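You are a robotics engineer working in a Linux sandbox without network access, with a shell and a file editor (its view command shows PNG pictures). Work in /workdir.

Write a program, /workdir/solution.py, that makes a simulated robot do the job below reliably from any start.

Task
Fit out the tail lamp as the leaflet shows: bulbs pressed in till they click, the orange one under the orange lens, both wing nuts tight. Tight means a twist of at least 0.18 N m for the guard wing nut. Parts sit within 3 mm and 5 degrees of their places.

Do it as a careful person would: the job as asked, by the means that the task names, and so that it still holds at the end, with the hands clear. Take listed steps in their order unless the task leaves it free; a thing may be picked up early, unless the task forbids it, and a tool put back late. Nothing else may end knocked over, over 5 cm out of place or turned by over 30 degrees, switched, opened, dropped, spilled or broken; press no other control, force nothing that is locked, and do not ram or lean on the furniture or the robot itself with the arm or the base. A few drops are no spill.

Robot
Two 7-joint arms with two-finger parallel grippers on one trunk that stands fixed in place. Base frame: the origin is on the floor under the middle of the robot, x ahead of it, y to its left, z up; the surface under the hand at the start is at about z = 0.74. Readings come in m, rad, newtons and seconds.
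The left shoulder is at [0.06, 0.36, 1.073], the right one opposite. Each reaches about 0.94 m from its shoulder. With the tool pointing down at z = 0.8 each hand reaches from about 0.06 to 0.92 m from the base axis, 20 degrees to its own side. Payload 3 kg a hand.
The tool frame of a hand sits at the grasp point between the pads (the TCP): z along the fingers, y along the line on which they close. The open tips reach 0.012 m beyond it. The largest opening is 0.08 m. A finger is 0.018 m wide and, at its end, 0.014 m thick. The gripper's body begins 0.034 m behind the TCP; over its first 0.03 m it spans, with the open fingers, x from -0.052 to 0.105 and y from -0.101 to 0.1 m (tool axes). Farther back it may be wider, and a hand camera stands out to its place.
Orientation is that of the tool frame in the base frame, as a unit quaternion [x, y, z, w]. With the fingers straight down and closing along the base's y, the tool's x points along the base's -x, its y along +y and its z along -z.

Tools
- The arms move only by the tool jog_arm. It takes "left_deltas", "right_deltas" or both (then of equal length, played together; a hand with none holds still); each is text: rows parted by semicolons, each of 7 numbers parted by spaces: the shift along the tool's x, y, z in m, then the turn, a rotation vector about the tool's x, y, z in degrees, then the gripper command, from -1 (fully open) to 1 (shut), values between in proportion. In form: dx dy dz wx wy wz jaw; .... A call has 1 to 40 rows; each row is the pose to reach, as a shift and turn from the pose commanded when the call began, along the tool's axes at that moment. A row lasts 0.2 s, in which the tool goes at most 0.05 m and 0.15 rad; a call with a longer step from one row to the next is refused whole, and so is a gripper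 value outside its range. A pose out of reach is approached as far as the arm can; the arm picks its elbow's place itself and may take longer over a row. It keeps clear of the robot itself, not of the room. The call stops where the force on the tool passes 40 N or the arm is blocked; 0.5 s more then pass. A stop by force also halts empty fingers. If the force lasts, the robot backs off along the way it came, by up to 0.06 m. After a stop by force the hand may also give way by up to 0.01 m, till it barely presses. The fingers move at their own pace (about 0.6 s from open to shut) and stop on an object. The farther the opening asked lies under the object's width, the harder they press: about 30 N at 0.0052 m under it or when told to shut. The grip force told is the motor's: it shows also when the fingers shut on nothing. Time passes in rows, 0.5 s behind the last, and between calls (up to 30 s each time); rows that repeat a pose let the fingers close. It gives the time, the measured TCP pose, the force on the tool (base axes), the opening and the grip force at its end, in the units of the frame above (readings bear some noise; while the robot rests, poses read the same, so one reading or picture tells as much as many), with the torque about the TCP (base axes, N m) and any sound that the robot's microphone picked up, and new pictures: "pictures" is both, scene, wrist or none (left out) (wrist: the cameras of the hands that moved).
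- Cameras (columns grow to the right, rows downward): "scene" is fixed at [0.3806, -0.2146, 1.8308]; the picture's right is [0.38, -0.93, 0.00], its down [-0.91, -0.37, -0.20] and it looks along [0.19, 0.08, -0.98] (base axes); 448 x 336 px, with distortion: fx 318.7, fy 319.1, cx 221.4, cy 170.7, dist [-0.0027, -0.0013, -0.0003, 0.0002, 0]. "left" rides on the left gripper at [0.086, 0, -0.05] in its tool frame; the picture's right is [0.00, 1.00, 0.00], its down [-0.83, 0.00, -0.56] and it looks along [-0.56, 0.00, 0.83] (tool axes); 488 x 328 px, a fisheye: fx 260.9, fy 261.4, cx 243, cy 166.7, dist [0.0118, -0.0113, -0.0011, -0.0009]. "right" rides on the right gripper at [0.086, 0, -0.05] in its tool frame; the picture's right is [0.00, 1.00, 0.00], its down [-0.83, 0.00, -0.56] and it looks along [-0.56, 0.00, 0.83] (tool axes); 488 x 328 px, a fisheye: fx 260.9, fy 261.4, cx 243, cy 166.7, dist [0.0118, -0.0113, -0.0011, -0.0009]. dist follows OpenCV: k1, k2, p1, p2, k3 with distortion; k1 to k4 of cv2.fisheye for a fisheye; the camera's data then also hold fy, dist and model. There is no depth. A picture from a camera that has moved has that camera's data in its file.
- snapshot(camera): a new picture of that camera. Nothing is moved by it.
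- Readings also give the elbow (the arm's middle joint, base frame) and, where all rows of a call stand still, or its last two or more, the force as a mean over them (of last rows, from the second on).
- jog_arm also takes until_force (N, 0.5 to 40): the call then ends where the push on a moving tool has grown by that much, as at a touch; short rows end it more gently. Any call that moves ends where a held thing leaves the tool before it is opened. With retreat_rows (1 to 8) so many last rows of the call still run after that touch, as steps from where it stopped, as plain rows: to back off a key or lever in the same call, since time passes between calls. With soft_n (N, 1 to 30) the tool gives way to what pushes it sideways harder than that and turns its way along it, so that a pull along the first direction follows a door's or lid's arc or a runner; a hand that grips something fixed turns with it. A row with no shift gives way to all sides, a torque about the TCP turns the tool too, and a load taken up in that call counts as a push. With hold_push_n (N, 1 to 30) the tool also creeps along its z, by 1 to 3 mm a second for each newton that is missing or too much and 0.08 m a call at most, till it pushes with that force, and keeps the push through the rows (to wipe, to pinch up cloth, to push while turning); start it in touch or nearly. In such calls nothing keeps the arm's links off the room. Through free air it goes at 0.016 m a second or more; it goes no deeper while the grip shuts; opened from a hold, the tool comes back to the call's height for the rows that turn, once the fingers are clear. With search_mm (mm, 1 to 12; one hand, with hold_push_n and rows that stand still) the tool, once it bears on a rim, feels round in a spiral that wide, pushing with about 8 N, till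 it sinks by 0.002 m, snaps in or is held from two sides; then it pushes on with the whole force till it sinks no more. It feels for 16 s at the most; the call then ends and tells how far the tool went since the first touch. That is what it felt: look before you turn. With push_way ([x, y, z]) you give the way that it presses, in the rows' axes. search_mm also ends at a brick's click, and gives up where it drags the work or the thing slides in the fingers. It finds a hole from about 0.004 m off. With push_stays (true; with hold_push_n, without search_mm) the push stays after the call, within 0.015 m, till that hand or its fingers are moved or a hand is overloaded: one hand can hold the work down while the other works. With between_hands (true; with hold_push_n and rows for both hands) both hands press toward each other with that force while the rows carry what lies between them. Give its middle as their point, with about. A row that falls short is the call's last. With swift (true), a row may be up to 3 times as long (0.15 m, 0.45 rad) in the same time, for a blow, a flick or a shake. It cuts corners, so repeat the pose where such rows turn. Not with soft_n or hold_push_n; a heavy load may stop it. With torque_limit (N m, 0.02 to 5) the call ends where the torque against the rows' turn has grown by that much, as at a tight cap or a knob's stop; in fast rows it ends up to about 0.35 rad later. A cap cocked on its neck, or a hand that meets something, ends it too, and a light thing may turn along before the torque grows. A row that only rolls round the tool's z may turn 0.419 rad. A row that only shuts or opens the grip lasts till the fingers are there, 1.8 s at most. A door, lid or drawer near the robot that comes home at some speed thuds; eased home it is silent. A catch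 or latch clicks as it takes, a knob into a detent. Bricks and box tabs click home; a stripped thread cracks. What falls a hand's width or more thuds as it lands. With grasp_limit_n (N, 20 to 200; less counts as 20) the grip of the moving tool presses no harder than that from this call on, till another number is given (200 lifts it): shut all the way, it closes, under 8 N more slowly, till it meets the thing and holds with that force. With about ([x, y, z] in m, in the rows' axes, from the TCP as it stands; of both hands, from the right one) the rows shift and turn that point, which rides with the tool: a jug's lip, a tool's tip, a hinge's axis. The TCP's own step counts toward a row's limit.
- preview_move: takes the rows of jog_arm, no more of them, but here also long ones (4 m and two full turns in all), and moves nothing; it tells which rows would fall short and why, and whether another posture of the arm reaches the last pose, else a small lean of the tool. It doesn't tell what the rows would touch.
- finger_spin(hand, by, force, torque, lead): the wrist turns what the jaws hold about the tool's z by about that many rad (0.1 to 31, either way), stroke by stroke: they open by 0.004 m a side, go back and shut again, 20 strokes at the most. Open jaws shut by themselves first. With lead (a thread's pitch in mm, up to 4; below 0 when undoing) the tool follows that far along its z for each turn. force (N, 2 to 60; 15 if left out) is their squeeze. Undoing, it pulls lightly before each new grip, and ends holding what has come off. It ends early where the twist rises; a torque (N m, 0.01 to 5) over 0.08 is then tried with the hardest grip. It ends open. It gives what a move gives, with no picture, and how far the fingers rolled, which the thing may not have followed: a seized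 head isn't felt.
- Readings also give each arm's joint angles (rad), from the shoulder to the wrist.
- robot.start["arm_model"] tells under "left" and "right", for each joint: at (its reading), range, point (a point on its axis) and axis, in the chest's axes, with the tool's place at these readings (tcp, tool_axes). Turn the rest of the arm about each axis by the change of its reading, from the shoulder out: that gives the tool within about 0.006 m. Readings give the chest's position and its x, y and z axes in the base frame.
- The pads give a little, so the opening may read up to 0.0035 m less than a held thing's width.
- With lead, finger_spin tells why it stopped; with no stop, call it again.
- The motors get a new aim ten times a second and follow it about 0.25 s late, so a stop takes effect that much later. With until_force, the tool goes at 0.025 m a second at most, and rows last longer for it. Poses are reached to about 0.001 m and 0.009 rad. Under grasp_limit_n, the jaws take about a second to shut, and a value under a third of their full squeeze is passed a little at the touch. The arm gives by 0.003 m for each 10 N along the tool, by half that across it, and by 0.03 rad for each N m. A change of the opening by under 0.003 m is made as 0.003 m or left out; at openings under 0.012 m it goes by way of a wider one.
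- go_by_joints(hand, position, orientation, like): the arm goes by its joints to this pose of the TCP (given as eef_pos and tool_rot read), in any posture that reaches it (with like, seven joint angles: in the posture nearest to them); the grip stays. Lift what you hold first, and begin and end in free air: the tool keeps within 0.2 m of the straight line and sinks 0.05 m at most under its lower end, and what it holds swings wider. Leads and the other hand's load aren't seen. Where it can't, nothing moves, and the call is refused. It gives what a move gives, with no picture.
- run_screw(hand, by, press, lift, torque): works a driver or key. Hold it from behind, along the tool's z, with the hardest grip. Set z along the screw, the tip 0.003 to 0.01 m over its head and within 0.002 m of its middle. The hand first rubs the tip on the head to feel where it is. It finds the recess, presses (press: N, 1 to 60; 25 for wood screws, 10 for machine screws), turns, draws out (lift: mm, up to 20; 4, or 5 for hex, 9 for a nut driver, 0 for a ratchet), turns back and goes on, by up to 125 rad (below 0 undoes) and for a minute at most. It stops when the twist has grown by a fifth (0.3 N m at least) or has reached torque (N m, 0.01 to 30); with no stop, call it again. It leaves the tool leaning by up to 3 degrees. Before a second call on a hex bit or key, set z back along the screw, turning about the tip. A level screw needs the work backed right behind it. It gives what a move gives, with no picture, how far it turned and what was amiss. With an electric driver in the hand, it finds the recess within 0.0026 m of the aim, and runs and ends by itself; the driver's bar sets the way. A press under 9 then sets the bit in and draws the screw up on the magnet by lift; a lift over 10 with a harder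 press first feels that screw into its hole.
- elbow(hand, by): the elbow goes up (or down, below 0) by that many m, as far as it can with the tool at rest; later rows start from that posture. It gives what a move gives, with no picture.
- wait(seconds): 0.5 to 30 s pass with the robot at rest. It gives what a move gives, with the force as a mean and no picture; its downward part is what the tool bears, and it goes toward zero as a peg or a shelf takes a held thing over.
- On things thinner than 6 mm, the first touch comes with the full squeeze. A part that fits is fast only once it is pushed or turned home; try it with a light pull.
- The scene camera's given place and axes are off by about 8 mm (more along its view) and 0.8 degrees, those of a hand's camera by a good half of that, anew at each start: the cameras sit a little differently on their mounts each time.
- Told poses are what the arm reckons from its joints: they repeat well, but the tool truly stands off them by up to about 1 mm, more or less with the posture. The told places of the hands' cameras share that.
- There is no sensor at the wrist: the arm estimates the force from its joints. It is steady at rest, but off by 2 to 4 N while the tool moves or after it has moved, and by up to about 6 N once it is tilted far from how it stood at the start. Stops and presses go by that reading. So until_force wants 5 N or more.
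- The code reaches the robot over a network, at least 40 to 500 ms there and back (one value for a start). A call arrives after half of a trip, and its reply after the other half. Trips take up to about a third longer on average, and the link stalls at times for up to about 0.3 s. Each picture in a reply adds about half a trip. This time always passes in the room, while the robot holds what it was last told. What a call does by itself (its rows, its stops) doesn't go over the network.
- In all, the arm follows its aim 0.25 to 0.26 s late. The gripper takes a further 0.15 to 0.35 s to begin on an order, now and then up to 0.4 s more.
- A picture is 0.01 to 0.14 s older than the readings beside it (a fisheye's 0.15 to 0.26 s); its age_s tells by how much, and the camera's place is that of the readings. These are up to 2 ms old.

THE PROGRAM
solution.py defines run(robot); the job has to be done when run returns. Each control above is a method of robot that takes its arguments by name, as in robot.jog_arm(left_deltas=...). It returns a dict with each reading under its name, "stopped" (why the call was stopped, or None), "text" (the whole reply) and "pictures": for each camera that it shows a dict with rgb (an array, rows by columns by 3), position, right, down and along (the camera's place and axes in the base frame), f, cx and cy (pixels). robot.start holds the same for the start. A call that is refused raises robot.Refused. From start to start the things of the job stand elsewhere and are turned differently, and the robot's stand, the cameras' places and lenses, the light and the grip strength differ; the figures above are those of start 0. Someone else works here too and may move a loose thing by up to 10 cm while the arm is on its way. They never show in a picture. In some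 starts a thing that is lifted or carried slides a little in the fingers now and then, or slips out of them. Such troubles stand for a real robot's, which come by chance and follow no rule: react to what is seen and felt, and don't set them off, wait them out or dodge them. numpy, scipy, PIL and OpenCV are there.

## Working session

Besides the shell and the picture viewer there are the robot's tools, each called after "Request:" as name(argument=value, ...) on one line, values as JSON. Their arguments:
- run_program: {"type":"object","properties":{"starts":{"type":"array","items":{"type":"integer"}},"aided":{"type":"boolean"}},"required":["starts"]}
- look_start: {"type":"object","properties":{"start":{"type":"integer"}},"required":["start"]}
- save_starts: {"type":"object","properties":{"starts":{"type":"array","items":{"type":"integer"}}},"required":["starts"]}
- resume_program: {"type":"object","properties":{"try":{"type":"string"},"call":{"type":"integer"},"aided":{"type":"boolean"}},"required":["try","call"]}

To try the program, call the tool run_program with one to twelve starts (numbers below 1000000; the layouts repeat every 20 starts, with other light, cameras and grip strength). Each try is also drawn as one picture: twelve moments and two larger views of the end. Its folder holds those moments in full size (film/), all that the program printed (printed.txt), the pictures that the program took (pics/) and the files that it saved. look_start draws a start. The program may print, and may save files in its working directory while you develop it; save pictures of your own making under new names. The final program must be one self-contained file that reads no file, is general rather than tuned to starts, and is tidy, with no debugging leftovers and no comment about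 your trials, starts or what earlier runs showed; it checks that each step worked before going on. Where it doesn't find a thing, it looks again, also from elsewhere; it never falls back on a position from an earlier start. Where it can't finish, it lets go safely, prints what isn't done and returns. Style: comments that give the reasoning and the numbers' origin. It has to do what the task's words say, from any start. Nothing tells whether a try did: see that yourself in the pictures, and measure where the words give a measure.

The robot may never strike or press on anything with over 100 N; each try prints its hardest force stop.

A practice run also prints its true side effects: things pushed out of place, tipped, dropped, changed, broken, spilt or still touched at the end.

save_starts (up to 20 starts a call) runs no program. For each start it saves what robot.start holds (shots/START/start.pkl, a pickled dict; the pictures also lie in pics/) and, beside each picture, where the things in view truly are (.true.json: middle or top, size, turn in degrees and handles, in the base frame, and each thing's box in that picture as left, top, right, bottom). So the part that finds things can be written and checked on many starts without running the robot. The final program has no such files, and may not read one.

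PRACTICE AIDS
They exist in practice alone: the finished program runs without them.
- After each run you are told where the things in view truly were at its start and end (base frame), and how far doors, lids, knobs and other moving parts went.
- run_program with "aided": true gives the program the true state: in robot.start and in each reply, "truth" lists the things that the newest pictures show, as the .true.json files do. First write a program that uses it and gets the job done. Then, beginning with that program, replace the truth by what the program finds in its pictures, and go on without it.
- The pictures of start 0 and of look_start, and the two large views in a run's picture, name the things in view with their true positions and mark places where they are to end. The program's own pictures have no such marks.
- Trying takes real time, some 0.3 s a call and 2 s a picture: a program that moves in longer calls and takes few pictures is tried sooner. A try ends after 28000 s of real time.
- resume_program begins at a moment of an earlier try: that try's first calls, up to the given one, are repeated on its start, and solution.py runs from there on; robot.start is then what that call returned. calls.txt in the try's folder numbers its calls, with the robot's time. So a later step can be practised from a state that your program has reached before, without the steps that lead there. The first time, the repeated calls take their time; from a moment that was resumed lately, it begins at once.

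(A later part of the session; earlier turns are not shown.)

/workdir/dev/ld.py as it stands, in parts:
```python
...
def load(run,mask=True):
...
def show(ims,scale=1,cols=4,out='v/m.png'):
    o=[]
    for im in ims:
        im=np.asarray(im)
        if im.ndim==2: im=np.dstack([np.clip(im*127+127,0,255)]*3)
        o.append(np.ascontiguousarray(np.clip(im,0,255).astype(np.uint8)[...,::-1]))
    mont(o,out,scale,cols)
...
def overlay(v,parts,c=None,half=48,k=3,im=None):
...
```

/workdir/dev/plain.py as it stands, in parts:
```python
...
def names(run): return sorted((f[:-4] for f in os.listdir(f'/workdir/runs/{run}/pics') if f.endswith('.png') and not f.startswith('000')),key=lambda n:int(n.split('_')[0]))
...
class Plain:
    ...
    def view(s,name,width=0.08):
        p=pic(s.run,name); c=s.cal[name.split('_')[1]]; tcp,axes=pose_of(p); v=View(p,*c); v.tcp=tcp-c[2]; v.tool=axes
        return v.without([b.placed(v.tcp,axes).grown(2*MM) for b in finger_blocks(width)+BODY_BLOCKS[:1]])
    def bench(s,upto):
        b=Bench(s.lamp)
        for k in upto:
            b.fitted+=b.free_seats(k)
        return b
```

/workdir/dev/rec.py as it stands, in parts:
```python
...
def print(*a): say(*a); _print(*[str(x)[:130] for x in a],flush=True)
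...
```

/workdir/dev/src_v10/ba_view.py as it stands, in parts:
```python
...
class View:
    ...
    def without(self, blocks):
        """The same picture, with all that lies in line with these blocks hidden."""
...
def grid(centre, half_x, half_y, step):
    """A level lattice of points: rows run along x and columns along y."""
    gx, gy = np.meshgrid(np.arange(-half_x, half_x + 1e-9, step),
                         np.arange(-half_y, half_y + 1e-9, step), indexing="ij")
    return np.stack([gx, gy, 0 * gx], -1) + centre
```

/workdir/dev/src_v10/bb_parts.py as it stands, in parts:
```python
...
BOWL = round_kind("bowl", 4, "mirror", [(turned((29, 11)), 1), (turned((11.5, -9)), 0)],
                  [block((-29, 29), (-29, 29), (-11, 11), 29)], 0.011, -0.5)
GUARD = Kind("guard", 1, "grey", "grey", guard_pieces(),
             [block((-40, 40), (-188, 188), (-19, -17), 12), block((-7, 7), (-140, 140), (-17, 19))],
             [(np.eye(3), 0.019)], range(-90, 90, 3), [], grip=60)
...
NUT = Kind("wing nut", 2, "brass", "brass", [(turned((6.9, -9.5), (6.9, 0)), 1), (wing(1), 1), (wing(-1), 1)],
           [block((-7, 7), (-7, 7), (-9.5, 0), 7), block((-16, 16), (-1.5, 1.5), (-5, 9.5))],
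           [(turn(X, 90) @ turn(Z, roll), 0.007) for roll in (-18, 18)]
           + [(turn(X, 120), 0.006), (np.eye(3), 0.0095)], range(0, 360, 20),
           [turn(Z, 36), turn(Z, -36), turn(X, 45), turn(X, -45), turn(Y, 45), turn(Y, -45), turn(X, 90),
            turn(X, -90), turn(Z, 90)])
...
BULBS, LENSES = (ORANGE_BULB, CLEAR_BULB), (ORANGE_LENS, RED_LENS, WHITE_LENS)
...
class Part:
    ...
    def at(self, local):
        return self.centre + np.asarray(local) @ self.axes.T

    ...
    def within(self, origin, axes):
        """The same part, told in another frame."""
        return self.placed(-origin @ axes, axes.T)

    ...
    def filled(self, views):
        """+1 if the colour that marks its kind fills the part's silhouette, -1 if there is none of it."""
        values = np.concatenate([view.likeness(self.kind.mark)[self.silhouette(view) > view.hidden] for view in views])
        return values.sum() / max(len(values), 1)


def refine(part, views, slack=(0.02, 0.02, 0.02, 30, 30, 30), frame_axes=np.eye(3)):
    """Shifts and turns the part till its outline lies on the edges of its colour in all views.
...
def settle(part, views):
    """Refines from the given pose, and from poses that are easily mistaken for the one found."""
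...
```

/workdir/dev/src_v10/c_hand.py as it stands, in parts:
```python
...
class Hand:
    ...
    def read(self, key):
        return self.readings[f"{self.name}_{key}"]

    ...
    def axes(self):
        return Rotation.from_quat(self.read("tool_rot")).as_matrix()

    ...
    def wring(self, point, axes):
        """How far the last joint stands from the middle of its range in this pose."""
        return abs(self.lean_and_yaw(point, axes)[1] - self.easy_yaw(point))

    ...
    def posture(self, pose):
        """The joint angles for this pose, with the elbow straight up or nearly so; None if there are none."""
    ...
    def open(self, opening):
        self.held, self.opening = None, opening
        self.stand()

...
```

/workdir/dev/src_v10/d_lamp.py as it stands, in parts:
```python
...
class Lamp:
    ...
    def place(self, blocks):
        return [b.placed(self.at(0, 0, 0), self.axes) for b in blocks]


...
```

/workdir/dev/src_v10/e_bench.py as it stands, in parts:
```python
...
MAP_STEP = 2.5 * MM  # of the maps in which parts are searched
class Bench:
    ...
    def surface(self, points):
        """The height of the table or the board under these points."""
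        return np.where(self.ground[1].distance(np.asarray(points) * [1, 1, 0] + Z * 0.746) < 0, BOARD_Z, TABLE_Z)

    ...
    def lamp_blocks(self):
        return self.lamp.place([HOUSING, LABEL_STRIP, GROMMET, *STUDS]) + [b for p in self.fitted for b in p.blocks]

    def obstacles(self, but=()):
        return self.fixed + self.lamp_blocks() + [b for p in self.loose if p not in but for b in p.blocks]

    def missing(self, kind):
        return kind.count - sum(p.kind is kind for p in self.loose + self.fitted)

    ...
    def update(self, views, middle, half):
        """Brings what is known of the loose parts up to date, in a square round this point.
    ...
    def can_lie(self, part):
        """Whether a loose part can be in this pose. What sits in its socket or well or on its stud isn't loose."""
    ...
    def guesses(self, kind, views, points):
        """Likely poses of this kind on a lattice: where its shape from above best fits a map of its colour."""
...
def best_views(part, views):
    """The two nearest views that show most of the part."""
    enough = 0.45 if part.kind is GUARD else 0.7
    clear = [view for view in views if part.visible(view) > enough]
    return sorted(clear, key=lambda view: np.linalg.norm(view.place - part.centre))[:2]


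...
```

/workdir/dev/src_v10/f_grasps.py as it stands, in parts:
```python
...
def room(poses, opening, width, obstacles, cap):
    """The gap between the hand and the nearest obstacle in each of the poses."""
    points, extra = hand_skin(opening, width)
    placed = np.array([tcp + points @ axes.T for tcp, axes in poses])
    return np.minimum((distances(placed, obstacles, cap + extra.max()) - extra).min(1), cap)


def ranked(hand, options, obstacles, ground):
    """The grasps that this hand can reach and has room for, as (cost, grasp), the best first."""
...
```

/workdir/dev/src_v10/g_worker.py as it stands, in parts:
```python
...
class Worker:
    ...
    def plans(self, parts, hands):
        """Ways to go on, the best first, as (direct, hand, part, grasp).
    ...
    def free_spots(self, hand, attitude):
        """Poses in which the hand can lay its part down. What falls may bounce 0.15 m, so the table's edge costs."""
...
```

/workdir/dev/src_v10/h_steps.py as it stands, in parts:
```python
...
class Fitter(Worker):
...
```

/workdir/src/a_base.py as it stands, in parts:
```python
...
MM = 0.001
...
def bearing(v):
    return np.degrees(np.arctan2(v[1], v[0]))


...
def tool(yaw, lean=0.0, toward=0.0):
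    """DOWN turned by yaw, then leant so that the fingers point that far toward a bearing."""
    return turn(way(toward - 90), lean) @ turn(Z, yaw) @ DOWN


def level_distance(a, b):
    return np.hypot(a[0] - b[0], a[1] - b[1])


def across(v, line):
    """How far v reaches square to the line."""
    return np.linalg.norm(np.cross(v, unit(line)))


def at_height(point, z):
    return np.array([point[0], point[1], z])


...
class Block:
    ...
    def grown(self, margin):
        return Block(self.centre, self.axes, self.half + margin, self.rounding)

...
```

View /workdir/runs/046_start53/film.png

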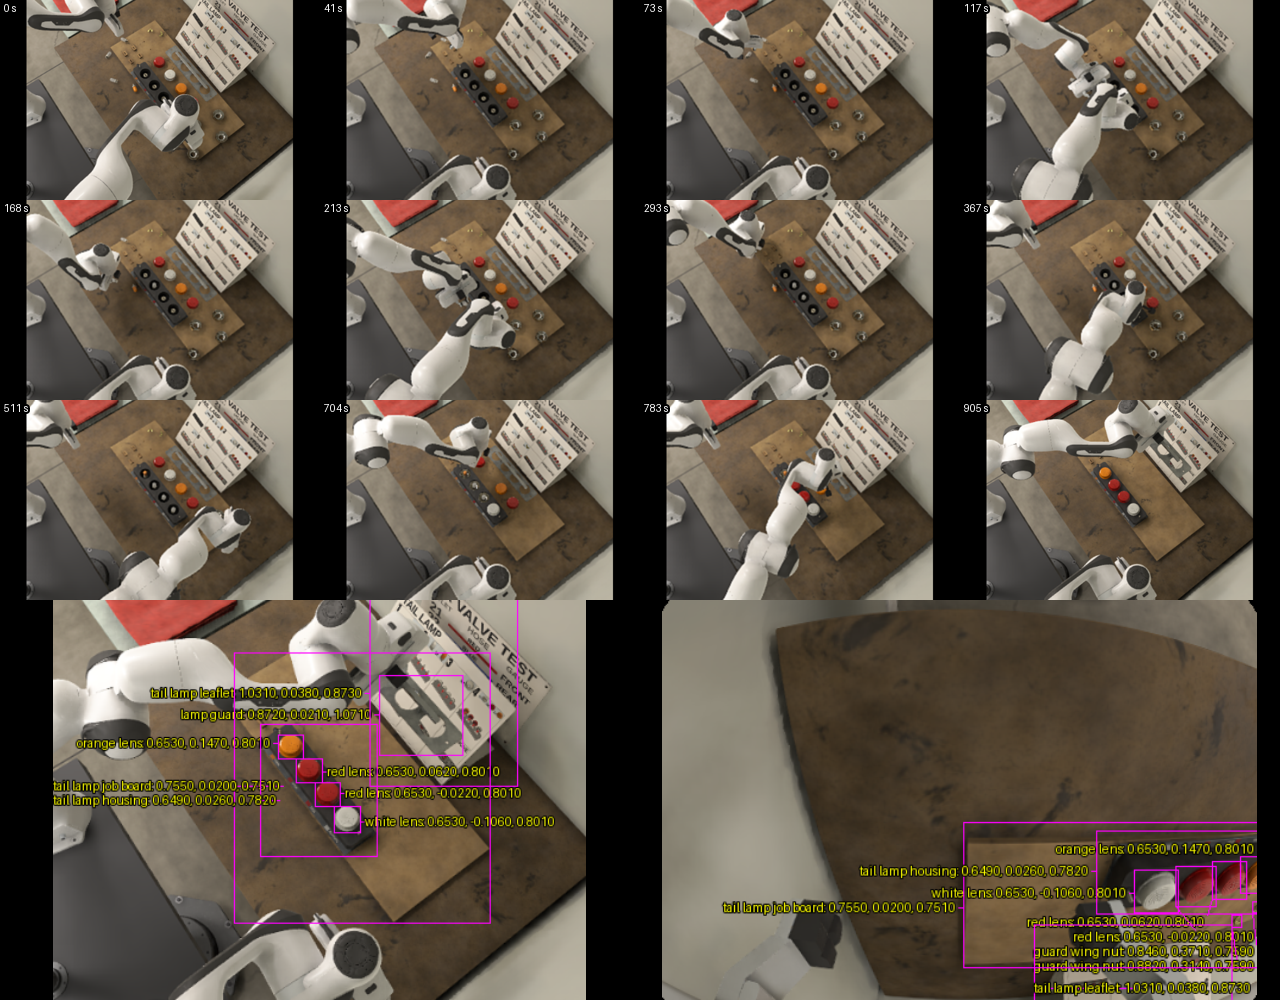

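```bash
cd /workdir; cat > t55.py <<'E'
exec(open('dev/plain.py').read())
run='046_start53'; P=Plain(run); print(P.names[-22:])
b=P.bench([*BULBS,BOWL,*LENSES]); print(P.lamp)
S=pickle.load(open('shots/13/start.pkl','rb'))
class R: start=S; Refused=Exception
w=Fitter(R); w.bench=b; w.left.midline=w.right.midline=P.lamp.middle[1]
for n in P.names[-22:]:
    v=P.view(n); print(n,v.tcp,'z',v.tool[:,2],'x',v.tool[:,0])
g=Part(GUARD,np.array([0.87,0.02,0.771]),np.eye(3)); b.loose=[g]
for i,(d,h,p,gr) in enumerate(w.plans([g],w.hands)):
    ok=h.posture(gr.pose) is not None
    h.held=g.within(*gr.pose); h.readings[h.name+'_gripper_width']=gr.width
    b.loose=[]
    spots=list(w.free_spots(h,gr.axes)); b.loose=[g]
    good=[s for s in spots if any(c<s.cost+2 for c,_ in ranked(h,[s],b.obstacles([g]),[]))]
    print(d,h.name,gr.axes[:,2],gr.axes[:,0],round(gr.cost,1),ok,len(spots),len(good),sum(h.posture(s.pose) is not None for s in good[:5]))
    h.held=None
    if i>10: break
E
python3 t55.py
```

```text
['482_right', '485_right', '492_right', '500_right', '504_right', '506_right', '509_right', '516_right', '523_right', '528_left', '530_left', '537_left', '542_left', '544_left', '546_left', '548_left', '552_right', '554_right', '556_right', '560_left', '562_left', '565_left']
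Lamp(middle=array([0.653, 0.021, 0.774]), yaw=np.float64(-0.11579066870212792))
482_right [ 0.765 -0.126  0.842] z [-0.002  0.002 -1.   ] x [-0.451 -0.892 -0.001]
485_right [ 0.765 -0.128  0.816] z [-0.001 -0.    -1.   ] x [-0.707 -0.707  0.001]
492_right [ 0.651 -0.021  0.85 ] z [ 0.004  0.005 -1.   ] x [-0.628 -0.778 -0.006]
500_right [ 0.652 -0.021  0.847] z [ 0.004  0.005 -1.   ] x [-0.636 -0.772 -0.006]
504_right [ 0.761 -0.025  0.85 ] z [ 0.001 -0.003 -1.   ] x [-0.335 -0.942  0.002]
506_right [ 0.762 -0.026  0.849] z [-0.    -0.002 -1.   ] x [-0.943  0.332 -0.001]
509_right [ 0.764 -0.029  0.816] z [ 0.003 -0.001 -1.   ] x [ 0.868 -0.497  0.003]
516_right [0.653 0.147 0.85 ] z [-0.001 -0.    -1.   ] x [ 0.56  -0.829 -0.   ]
523_right [0.653 0.147 0.848] z [ 0.002  0.004 -1.   ] x [ 0.574 -0.819 -0.002]
528_left [0.822 0.111 0.877] z [ 0.192 -0.08  -0.978] x [-0.98   0.034 -0.195]
530_left [ 0.81  -0.024  0.865] z [ 0.374 -0.152 -0.915] x [-0.663  0.646 -0.379]
537_left [0.85  0.032 0.823] z [ 0.451 -0.254 -0.856] x [ 0.117  0.967 -0.225]
542_left [0.648 0.358 0.946] z [-0.342 -0.002 -0.94 ] x [-0.94  -0.003  0.342]
544_left [0.737 0.383 0.938] z [-0.087 -0.002 -0.996] x [-0.996 -0.002  0.087]
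546_left [0.567 0.096 0.946] z [-0.341 -0.002 -0.94 ] x [-0.94  -0.004  0.341]
548_left [0.73  0.083 0.934] z [ 0.003 -0.002 -1.   ] x [-1.    -0.003 -0.003]
552_right [ 0.731 -0.017  0.934] z [ 0.004  0.001 -1.   ] x [-1.    -0.    -0.004]
554_right [ 0.717 -0.378  0.94 ] z [-0.083 -0.002 -0.997] x [-0.997 -0.002  0.083]
556_right [ 0.616 -0.378  0.948] z [-0.343 -0.002 -0.939] x [-0.939 -0.001  0.343]
560_left [0.825 0.122 0.877] z [ 0.188 -0.08  -0.979] x [-0.868  0.454 -0.204]
562_left [ 0.819 -0.017  0.868] z [ 0.378 -0.159 -0.912] x [-0.322  0.901 -0.29 ]
565_left [0.85  0.031 0.823] z [ 0.453 -0.257 -0.853] x [ 0.118  0.966 -0.229]
False left [ 0.559  0.    -0.829] [0. 1. 0.] 8.0 True 11 6 5
False left [ 0.453 -0.259 -0.853] [ 0.122  0.966 -0.229] 12.4 True 6 0 0
False left [ 0.497 -0.259 -0.828] [ 0.133  0.966 -0.222] 12.7 True 6 0 0
```

```bash
cd /workdir; cat >> t55.py <<'E'
print()
for d,h,p,gr in list(w.plans([g],w.hands))[:2]:
    h.held=g.within(*gr.pose); h.readings[h.name+'_gripper_width']=gr.width; b.loose=[]
    for s in w.free_spots(h,gr.axes):
        print(((s.tcp-P.lamp.at(0,0,0))@P.lamp.axes).round(3),s.axes[:,2].round(2),'ground %.1f obst %.1f wring %.0f'%(1e3*room([s.pose],s.opening,s.width,b.ground,0.02)[0],1e3*room([s.pose],s.opening,s.width,b.obstacles(),0.02)[0],h.wring(*s.pose)),[round(c-s.cost,1) for c,_ in ranked(h,[s],b.obstacles(),[])],h.posture(s.pose) is not None)
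    h.held=None; b.loose=[g]; print()
E
python3 t55.py | tail -21; grep -h -A6 "pick .* guard" runs/0[234]*/log.txt | grep -h "pick .* guard\|lowered" | grep -B0 -A1 "lean [1-9]" | cut -c1-140 | head -40
```

```text
False left [ 0.497 -0.259 -0.828] [ 0.133  0.966 -0.222] 12.7 True 6 0 0

[ 0.123 -0.12   0.79 ] [ 0.56  0.   -0.83] ground 4.5 obst -23.5 wring 12 [] True
[ 0.123 -0.08   0.79 ] [ 0.56  0.   -0.83] ground 4.5 obst -23.5 wring 15 [] True
[ 0.123 -0.04   0.79 ] [ 0.56  0.   -0.83] ground 4.5 obst -23.5 wring 17 [] True
[ 0.123 -0.     0.79 ] [ 0.56  0.   -0.83] ground 4.5 obst -23.5 wring 20 [] True
[0.123 0.04  0.79 ] [ 0.56  0.   -0.83] ground 4.5 obst -23.5 wring 22 [] True
[-0.132 -0.16   0.778] [ 0.56  0.   -0.83] ground 4.5 obst 20.0 wring 2 [np.float64(0.0)] True
[-0.132 -0.12   0.778] [ 0.56  0.   -0.83] ground 4.5 obst 20.0 wring 0 [np.float64(0.0)] True
[-0.182 -0.16   0.778] [ 0.56  0.   -0.83] ground 4.5 obst 20.0 wring 6 [np.float64(0.0)] True
[-0.182 -0.12   0.778] [ 0.56  0.   -0.83] ground 4.5 obst 20.0 wring 3 [np.float64(0.0)] True
[-0.232 -0.16   0.778] [ 0.56  0.   -0.83] ground 6.1 obst 20.0 wring 9 [np.float64(0.0)] True
[-0.232 -0.12   0.778] [ 0.56  0.   -0.83] ground 6.1 obst 20.0 wring 7 [np.float64(0.0)] True

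[ 0.123 -0.159  0.79 ] [ 0.45 -0.26 -0.85] ground 10.0 obst -23.5 wring 14 [] True
[ 0.123 -0.119  0.79 ] [ 0.45 -0.26 -0.85] ground 10.0 obst -23.5 wring 16 [] True
[ 0.123 -0.079  0.79 ] [ 0.45 -0.26 -0.85] ground 10.0 obst -23.5 wring 18 [] True
[ 0.123 -0.039  0.79 ] [ 0.45 -0.26 -0.85] ground 10.0 obst -23.5 wring 21 [] True
[0.123 0.001 0.79 ] [ 0.45 -0.26 -0.85] ground 10.0 obst -23.5 wring 23 [] True
[0.123 0.041 0.79 ] [ 0.45 -0.26 -0.85] ground 10.0 obst -23.5 wring 26 [] True

[  718 1107]   pick right guard call 439 tcp [ 0.819  -0.0295  0.7909] lean 13 open 28 w 16 cost 1.3 feel 0
[  740 1137]     lowered right over 7.2 xy err [-0.5 -0.3] at [ 0.422  -0.0289  0.7809]
--
[  714 1021]   pick right guard call 467 tcp [ 0.8209 -0.0804  0.7909] lean 10 open 28 w 16 cost 1.0 feel 0
[  740 1053]     lowered right over 6.1 xy err [0.5 0.2] at [ 0.4227 -0.08    0.7795]
--
[  702 1027]   pick right guard call 451 tcp [ 0.8704 -0.0289  0.7903] lean 34 open 28 w 16 cost 3.4 feel 0
[  728 1057]     lowered right over -0.3 xy err [ 0.3 -0.2] at [0.422  0.0906 0.7785]
--
[  758 1106]   pick right guard call 465 tcp [ 0.8708 -0.0286  0.7903] lean 34 open 28 w 16 cost 3.4 feel 0
[  778 1136]     lowered right over -0.2 xy err [0.7 0.4] at [0.4715 0.0894 0.7787]
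--
[  719 1252]   pick right guard call 490 tcp [ 0.8194 -0.0774  0.7909] lean 10 open 28 w 16 cost 1.0 feel 0
[  742 1283]     lowered right over 4.6 xy err [0.6 0.1] at [ 0.4222 -0.0783  0.7804]
--
[  810 1051]   pick left guard call 451 tcp [0.8191 0.0202 0.7909] lean 13 open 28 w 16 cost 1.3 feel 0
[  837 1079]     lowered left over 7.4 xy err [ 0.6 -0.4] at [0.4221 0.0199 0.78  ]
--
[  762 1028]   pick right guard call 448 tcp [ 0.8196 -0.0811  0.7909] lean 10 open 28 w 16 cost 1.0 feel 0
[  786 1059]     lowered right over 6.0 xy err [0.8 1. ] at [ 0.4224 -0.0798  0.7797]
--
[  693  906]   pick right guard call 448 tcp [ 0.8692 -0.08    0.7907] lean 22 open 28 w 16 cost 2.2 feel 0
[  716  930]     lowered right over 14.2 xy err [0.8 0.1] at [0.4712 0.0001 0.7789]
--
[  711 1056]   pick left guard call 473 tcp [0.8686 0.0196 0.7903] lean 34 open 28 w 16 cost 3.4 feel 0
[  730 1075]     lowered left over -0.4 xy err [-0.6 -0.3] at [ 0.471  -0.0999  0.7789]
--
[  825 1097]   pick right guard call 513 tcp [ 0.8698 -0.0285  0.7903] lean 34 open 28 w 16 cost 3.4 feel 0
[  852 1122]     lowered right over 0.0 xy err [0.4 0.3] at [0.4723 0.0915 0.7785]
--
[  728 1035]   pick right guard call 478 tcp [ 0.8707 -0.03    0.7903] lean 34 open 28 w 16 cost 4.0 feel 0
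[  754 1060]     lowered right over -0.1 xy err [0.1 0.5] at [0.4719 0.09   0.779 ]
--
[  795 1039]   pick right guard call 469 tcp [ 0.821 -0.081  0.785] lean 10 open 28 w 16 cost 1.0 feel 0
[  816 1066]     lowered right over 5.9 xy err [-0.2 -0.3] at [ 0.7282 -0.2811  0.7859]
--
[  495  675]   pick right guard call 345 tcp [ 0.8205 -0.0294  0.7851] lean 13 open 28 w 16 cost 1.3 feel 0
[  510  697]     lowered right over 8.0 xy err [0.5 0. ] at [ 0.7286 -0.2702  0.7856]
--
[  830 1110]   pick left guard call 450 tcp [0.8199 0.0204 0.7851] lean 13 open 28 w 16 cost 5.3 feel 0
```

```bash
cd /workdir; grep -c "no wing nut lies" runs/03[0-4]*/printed.txt runs/040*/printed.txt | grep -v ":0"; for s in 55 56 58; do echo $s; grep -n "" runs/046_start$s/printed.txt; done; cat > t56.py <<'E'
exec(open('dev/plain.py').read())
run=sys.argv[1]; P=Plain(run); b=P.bench([*BULBS,BOWL,*LENSES,GUARD])
for n in P.names[-int(sys.argv[2]):]:
    v=P.view(n); c=v.place+v.axes[:,2]*(0.75-v.place[2])/v.axes[2,2]; print(n,c[:2].round(3),round(v.place[2],2),end=' | ')
E
python3 t56.py 046_start58 62
```

```text
runs/031_start35/printed.txt:1
runs/033_start21/printed.txt:1
55
1:Trouble: no wing nut lies as it is needed.
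2:The lamp is fitted out.
56
1:Trouble: the red lens is not seen in its seat.
2:Trouble: no wing nut lies as it is needed.
3:Trouble: no wing nut lies as it is needed.
4:The lamp is fitted out.
58
1:Trouble: the grip on the clear bulb reads 0.0 mm.
2:Trouble: no wing nut lies as it is needed.
3:Trouble: no wing nut lies as it is needed.
4:The lamp is fitted out.
446_right [ 0.671 -0.079] 0.89 | 454_right [ 0.652 -0.09 ] 0.86 | 461_right [0.554 0.106] 0.89 | 468_right [0.553 0.103] 0.89 | 471_left [0.675 0.023] 0.88 | 473_left [0.668 0.009] 0.88 | 476_left [0.664 0.029] 0.85 | 484_left [ 0.562 -0.166] 0.89 | 491_left [ 0.562 -0.166] 0.89 | 495_right [ 0.67  -0.179] 0.89 | 497_right [ 0.664 -0.172] 0.89 | 500_right [ 0.65  -0.187] 0.86 | 508_right [0.555 0.021] 0.89 | 515_right [0.553 0.018] 0.89 | 519_left [0.674 0.122] 0.88 | 521_left [0.667 0.108] 0.88 | 524_left [0.661 0.128] 0.85 | 532_left [ 0.565 -0.08 ] 0.89 | 542_left [ 0.564 -0.078] 0.89 | 546_right [ 0.779 -0.108] 0.93 | 548_right [0.774 0.056] 0.93 | 551_right [ 0.766 -0.035] 0.88 | 557_right [ 0.549 -0.005] 0.92 | 564_right [ 0.548 -0.007] 0.92 | 568_left [0.733 0.263] 0.87 | 570_left [0.737 0.258] 0.87 | 574_left [0.454 0.245] 1.01 | 576_left [0.592 0.264] 0.98 | 578_left [0.372 0.035] 1.01 | 580_left [0.603 0.024] 0.97 | 584_right [ 0.598 -0.056] 0.98 | 586_right [ 0.568 -0.346] 0.99 | 588_right [ 0.418 -0.344] 1.02 | 591_left [0.778 0.214] 0.87 | 594_left [0.785 0.21 ] 0.87 | 599_left [0.769 0.222] 0.83 | 625_left [0.371 0.013] 0.86 | 627_left [0.377 0.012] 0.86 | 631_left [0.583 0.19 ] 1.01 | 633_left [0.722 0.205] 0.98 | 635_left [0.503 0.023] 1.01 | 637_left [0.732 0.013] 0.97 | 641_right [ 0.728 -0.051] 0.98 | 643_right [ 0.698 -0.284] 0.99 | 645_right [ 0.547 -0.283] 1.02 | 648_left [0.415 0.054] 0.86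 | 651_left [0.421 0.053] 0.86 | 656_left [0.392 0.054] 0.83 | 670_left [0.571 0.113] 0.92 | 672_left [0.586 0.164] 0.92 | 781_left [0.572 0.114] 0.92 | 783_left [0.587 0.164] 0.92 | 785_left [0.731 0.265] 0.87 | 787_left [0.736 0.258] 0.87 | 790_left [0.715 0.248] 0.83 | 821_right [ 0.674 -0.228] 0.88 | 823_right [ 0.68  -0.227] 0.88 | 828_right [ 0.656 -0.227] 0.85 | 840_right [ 0.563 -0.177] 0.93 | 842_right [ 0.583 -0.219] 0.93 | 937_right [ 0.563 -0.178] 0.93 | 939_right [ 0.582 -0.218] 0.93 | 
```

```bash
cd /workdir; cat > t57.py <<'E'
exec(open('dev/plain.py').read())
run='046_start58'; P=Plain(run); b=P.bench([])
first=P.names[10:17]; print(first)
b.update([P.view(n) for n in first],b.lamp.at(0,0,0),0.6)
pr=lambda: print([(p.centre.round(3).tolist(),round(p.tilt),round(p.match,2)) for p in b.loose if p.kind is NUT],b.missing(NUT))
pr(); nuts=[p for p in b.loose if p.kind is NUT]
b=P.bench([*BULBS,BOWL,*LENSES,GUARD]); b.loose=nuts
ims=[]
for pair,c in ((('568_left','570_left'),(0.733,0.263,0.76)),(['574_left','576_left','578_left','580_left','584_right','586_right','588_right'],None),(('591_left','594_left'),(0.778,0.21,0.76)),(('625_left','627_left'),(0.371,0.013,0.75))):
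    vs=[P.view(n) for n in pair]
    if c and c[0]<0.4: b.loose=[p for p in b.loose if level_distance(p.centre,(0.778,0.21))>0.02]+[Part(NUT,np.array(c),np.eye(3))]
    if c: b.update(vs,np.array(c),0.05)
    else: b.update(vs,b.lamp.at(0,0,0),0.6)
    pr()
    if c: ims+=[overlay(v,[p for p in b.loose if p.kind is NUT],c,100,2) for v in vs]
show(ims,1,4)
E
python3 t57.py
```

```text
['031_left', '033_left', '036_left', '038_left', '042_right', '044_right', '046_right']
[([0.775, 0.207, 0.759], 90, np.float64(0.91)), ([0.729, 0.26, 0.759], 90, np.float64(0.86))] 0
[([0.775, 0.207, 0.759], 90, np.float64(0.91)), ([0.729, 0.26, 0.759], 90, np.float64(0.79))] 0
[([0.78, 0.209, 0.759], 99, np.float64(0.89)), ([0.734, 0.263, 0.759], 90, np.float64(0.81))] 0
[([0.734, 0.263, 0.759], 90, np.float64(0.81)), ([0.774, 0.207, 0.759], 90, np.float64(0.76))] 0
[([0.734, 0.263, 0.759], 90, np.float64(0.81))] 1
```

View /workdir/v/m.png

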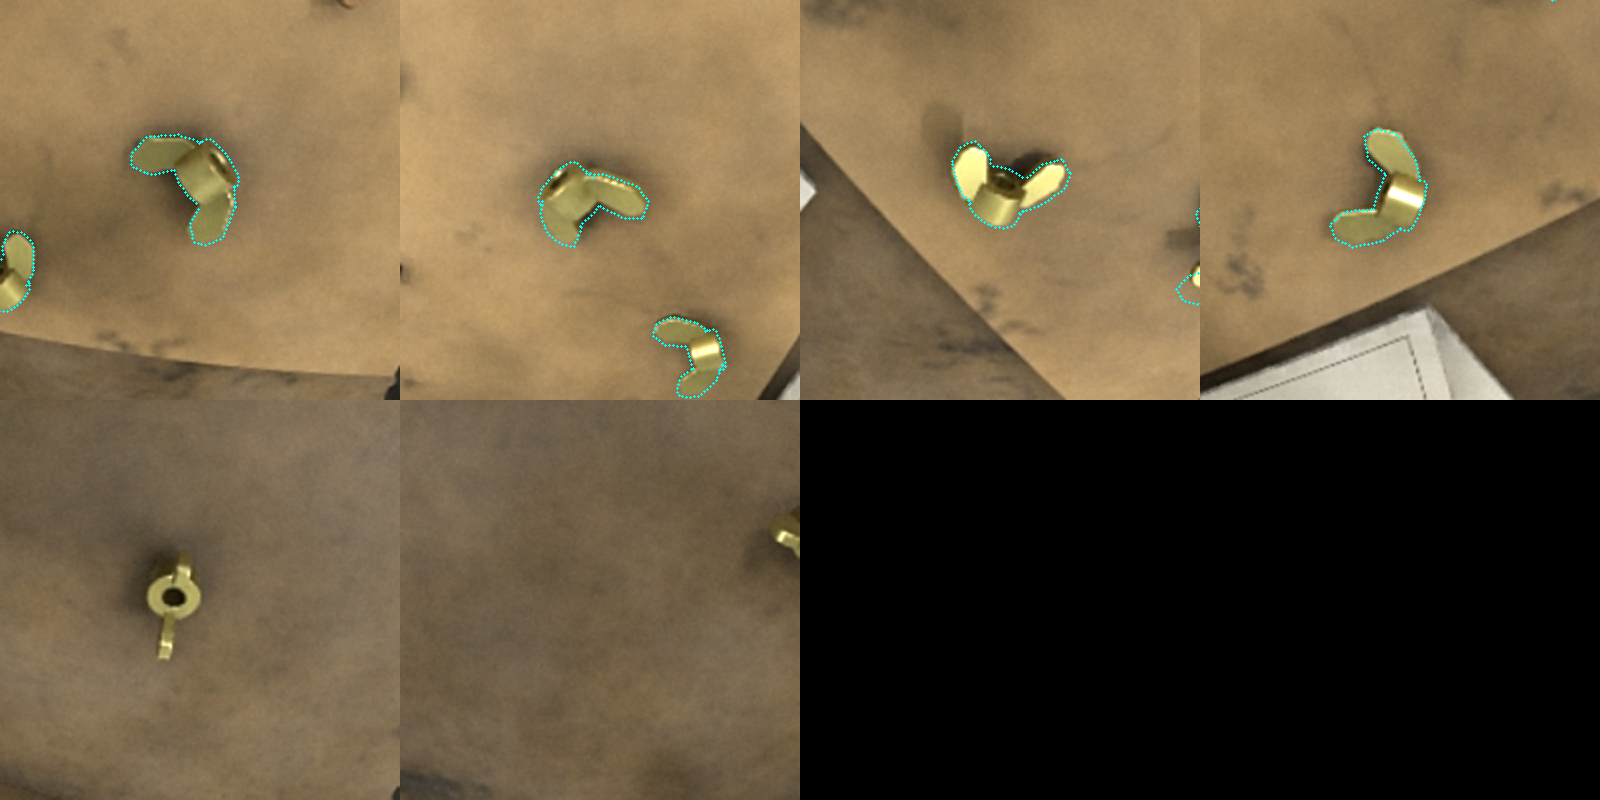

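```bash
cd /workdir; cat > t58.py <<'E'
exec(open('dev/plain.py').read())
def survey_groups(P):
    zs=[(n,P.view(n)) for n in P.names[10:]]; out=[]; cur=[]
    for n,v in zs:
        if v.place[2]>0.955: 
            cur.append((n,v))
            if len(cur)==7: out.append(cur); cur=[]
        else: cur=[]
    return out
for run in sys.argv[1:]:
    P=Plain(run); b=P.bench([])
    for G in survey_groups(P):
        vs=[v for n,v in G]; ms=[]
        beside=[view.without([x.grown(2 * MM) for x in b.lamp_blocks() + b.fixed[-1:]]) for view in vs]
        bench = grid(at_height(b.lamp.middle, 0), 0.32, 0.7, MAP_STEP); bench[..., 2] = b.surface(bench)
        b.loose=[]
        for g,_ in zip(b.guesses(NUT,beside,bench),range(3)):
            cl=best_views(g,beside)
            if not cl or g.filled(cl)<-0.7: continue
            p=settle(g,cl); q=refine(g,cl,(0.02,0.02,0.001,1,1,30))
            if max(p.match,q.match)>0.5: ms.append((g.centre[:2].round(3).tolist(),len(cl),'guess',round(g.tilt),'settle',round(p.tilt),round(float(p.match),2),bool(b.can_lie(p)),'stiff',round(float(q.match),2)))
        print(run,G[0][0],*ms)
E
python3 t58.py 046_start55 046_start56 046_start58
```

```text
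046_start55 031_left ([0.703, 0.302], 2, 'guess', 90, 'settle', 91, 0.91, True, 'stiff', 0.54) ([0.708, 0.352], 2, 'guess', 0, 'settle', 24, 0.85, True, 'stiff', 0.65)
046_start55 600_left ([0.703, 0.302], 2, 'guess', 90, 'settle', 95, 0.87, True, 'stiff', 0.67) ([0.708, 0.352], 2, 'guess', 0, 'settle', 86, 0.83, True, 'stiff', 0.45) ([0.693, 0.29], 2, 'guess', 0, 'settle', 93, 0.89, True, 'stiff', 0.22)
046_start56 031_left ([0.782, 0.257], 2, 'guess', 90, 'settle', 89, 0.87, True, 'stiff', 0.63)
046_start56 536_left ([0.782, 0.257], 2, 'guess', 90, 'settle', 88, 0.94, True, 'stiff', 0.54)
046_start56 837_left
046_start56 856_right ([0.622, 0.38], 2, 'guess', 0, 'settle', 24, 0.53, True, 'stiff', 0.42)
046_start56 875_left ([0.622, 0.38], 2, 'guess', 0, 'settle', 30, 0.56, True, 'stiff', 0.45)
046_start56 892_right ([0.622, 0.38], 2, 'guess', 0, 'settle', 37, 0.63, True, 'stiff', 0.54)
046_start58 031_left ([0.776, 0.207], 2, 'guess', 90, 'settle', 95, 0.91, True, 'stiff', 0.53) ([0.731, 0.262], 2, 'guess', 90, 'settle', 92, 0.86, True, 'stiff', 0.45)
046_start58 247_left ([0.731, 0.262], 2, 'guess', 90, 'settle', 96, 0.78, True, 'stiff', 0.51)
046_start58 574_left ([0.731, 0.262], 2, 'guess', 0, 'settle', 89, 0.78, True, 'stiff', 0.49) ([0.781, 0.212], 2, 'guess', 0, 'settle', 88, 0.7, True, 'stiff', 0.43) ([0.743, 0.272], 2, 'guess', 0, 'settle', 90, 0.79, True, 'stiff', 0.53)
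046_start58 631_left ([0.731, 0.262], 2, 'guess', 90, 'settle', 91, 0.86, True, 'stiff', 0.43) ([0.418, 0.049], 2, 'guess', 0, 'settle', 4, 0.85, True, 'stiff', 0.87) ([0.721, 0.249], 2, 'guess', 0, 'settle', 94, 0.85, True, 'stiff', 0.33)
```

```bash
cd /workdir; cat > t59.py <<'E'
exec(open('dev/plain.py').read())
run='046_start53'; P=Plain(run); b=P.bench([*BULBS,BOWL,*LENSES]); ims=[]
b.loose=[Part(GUARD,np.array([0.87,0.02,0.771]),np.eye(3))]
for pair,last in ((('528_left','530_left'),'537_left'),(('560_left','562_left'),'565_left')):
    vs=[P.view(n) for n in pair]; b.update(vs,b.loose[0].centre,0.05); g=[p for p in b.loose if p.kind is GUARD][0]
    v=P.view(last,0.028); a=refine(g,[v],(0.01,0.01,0.001,3,3,20))
    print(g.centre,bearing(g.axes[:,0]),g.tilt,g.match,'again',a.centre,a.tilt,a.match,1e3*across(a.centre-g.centre,g.centre-v.place))
    ims+=[overlay(v,[g],None,k=1),overlay(v,[a],None,k=1)]
show(ims,1,2)
E
python3 t59.py; sed -n 528,540p runs/046_start53/calls.txt | head -1; grep -n "8[0-4][0-9]\.[0-9] s" runs/046_start53/calls.txt | tail -22 | cut -d: -f2 | tr '\n' ';'
```

```text
[0.872 0.021 0.771] 0.28129161848875617 0.0 0.835079943181459 again [0.87  0.021 0.772] 1.462026143827783 0.882251758902811 1.60302712994167
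[0.871 0.019 0.771] 0.10982809553809361 0.0 0.8144070085642013 again [0.869 0.02  0.771] 1.4927859063287894 0.8608404202732348 2.166361619962404
472 816.2 s jog_arm;473 816.5 s snapshot;474 820.5 s go_by_joints;475 822.2 s jog_arm;476 825.8 s go_by_joints;477 826.1 s snapshot;478 828.0 s go_by_joints;479 828.2 s snapshot;480 831.4 s jog_arm;481 834.0 s go_by_joints;482 835.1 s jog_arm;483 836.3 s jog_arm;484 837.5 s jog_arm;485 838.7 s jog_arm;486 839.0 s snapshot;487 840.6 s jog_arm;488 842.0 s jog_arm;489 843.9 s jog_arm;490 846.8 s go_by_joints;491 847.0 s snapshot;492 848.6 s go_by_joints;493 848.9 s snapshot;
```

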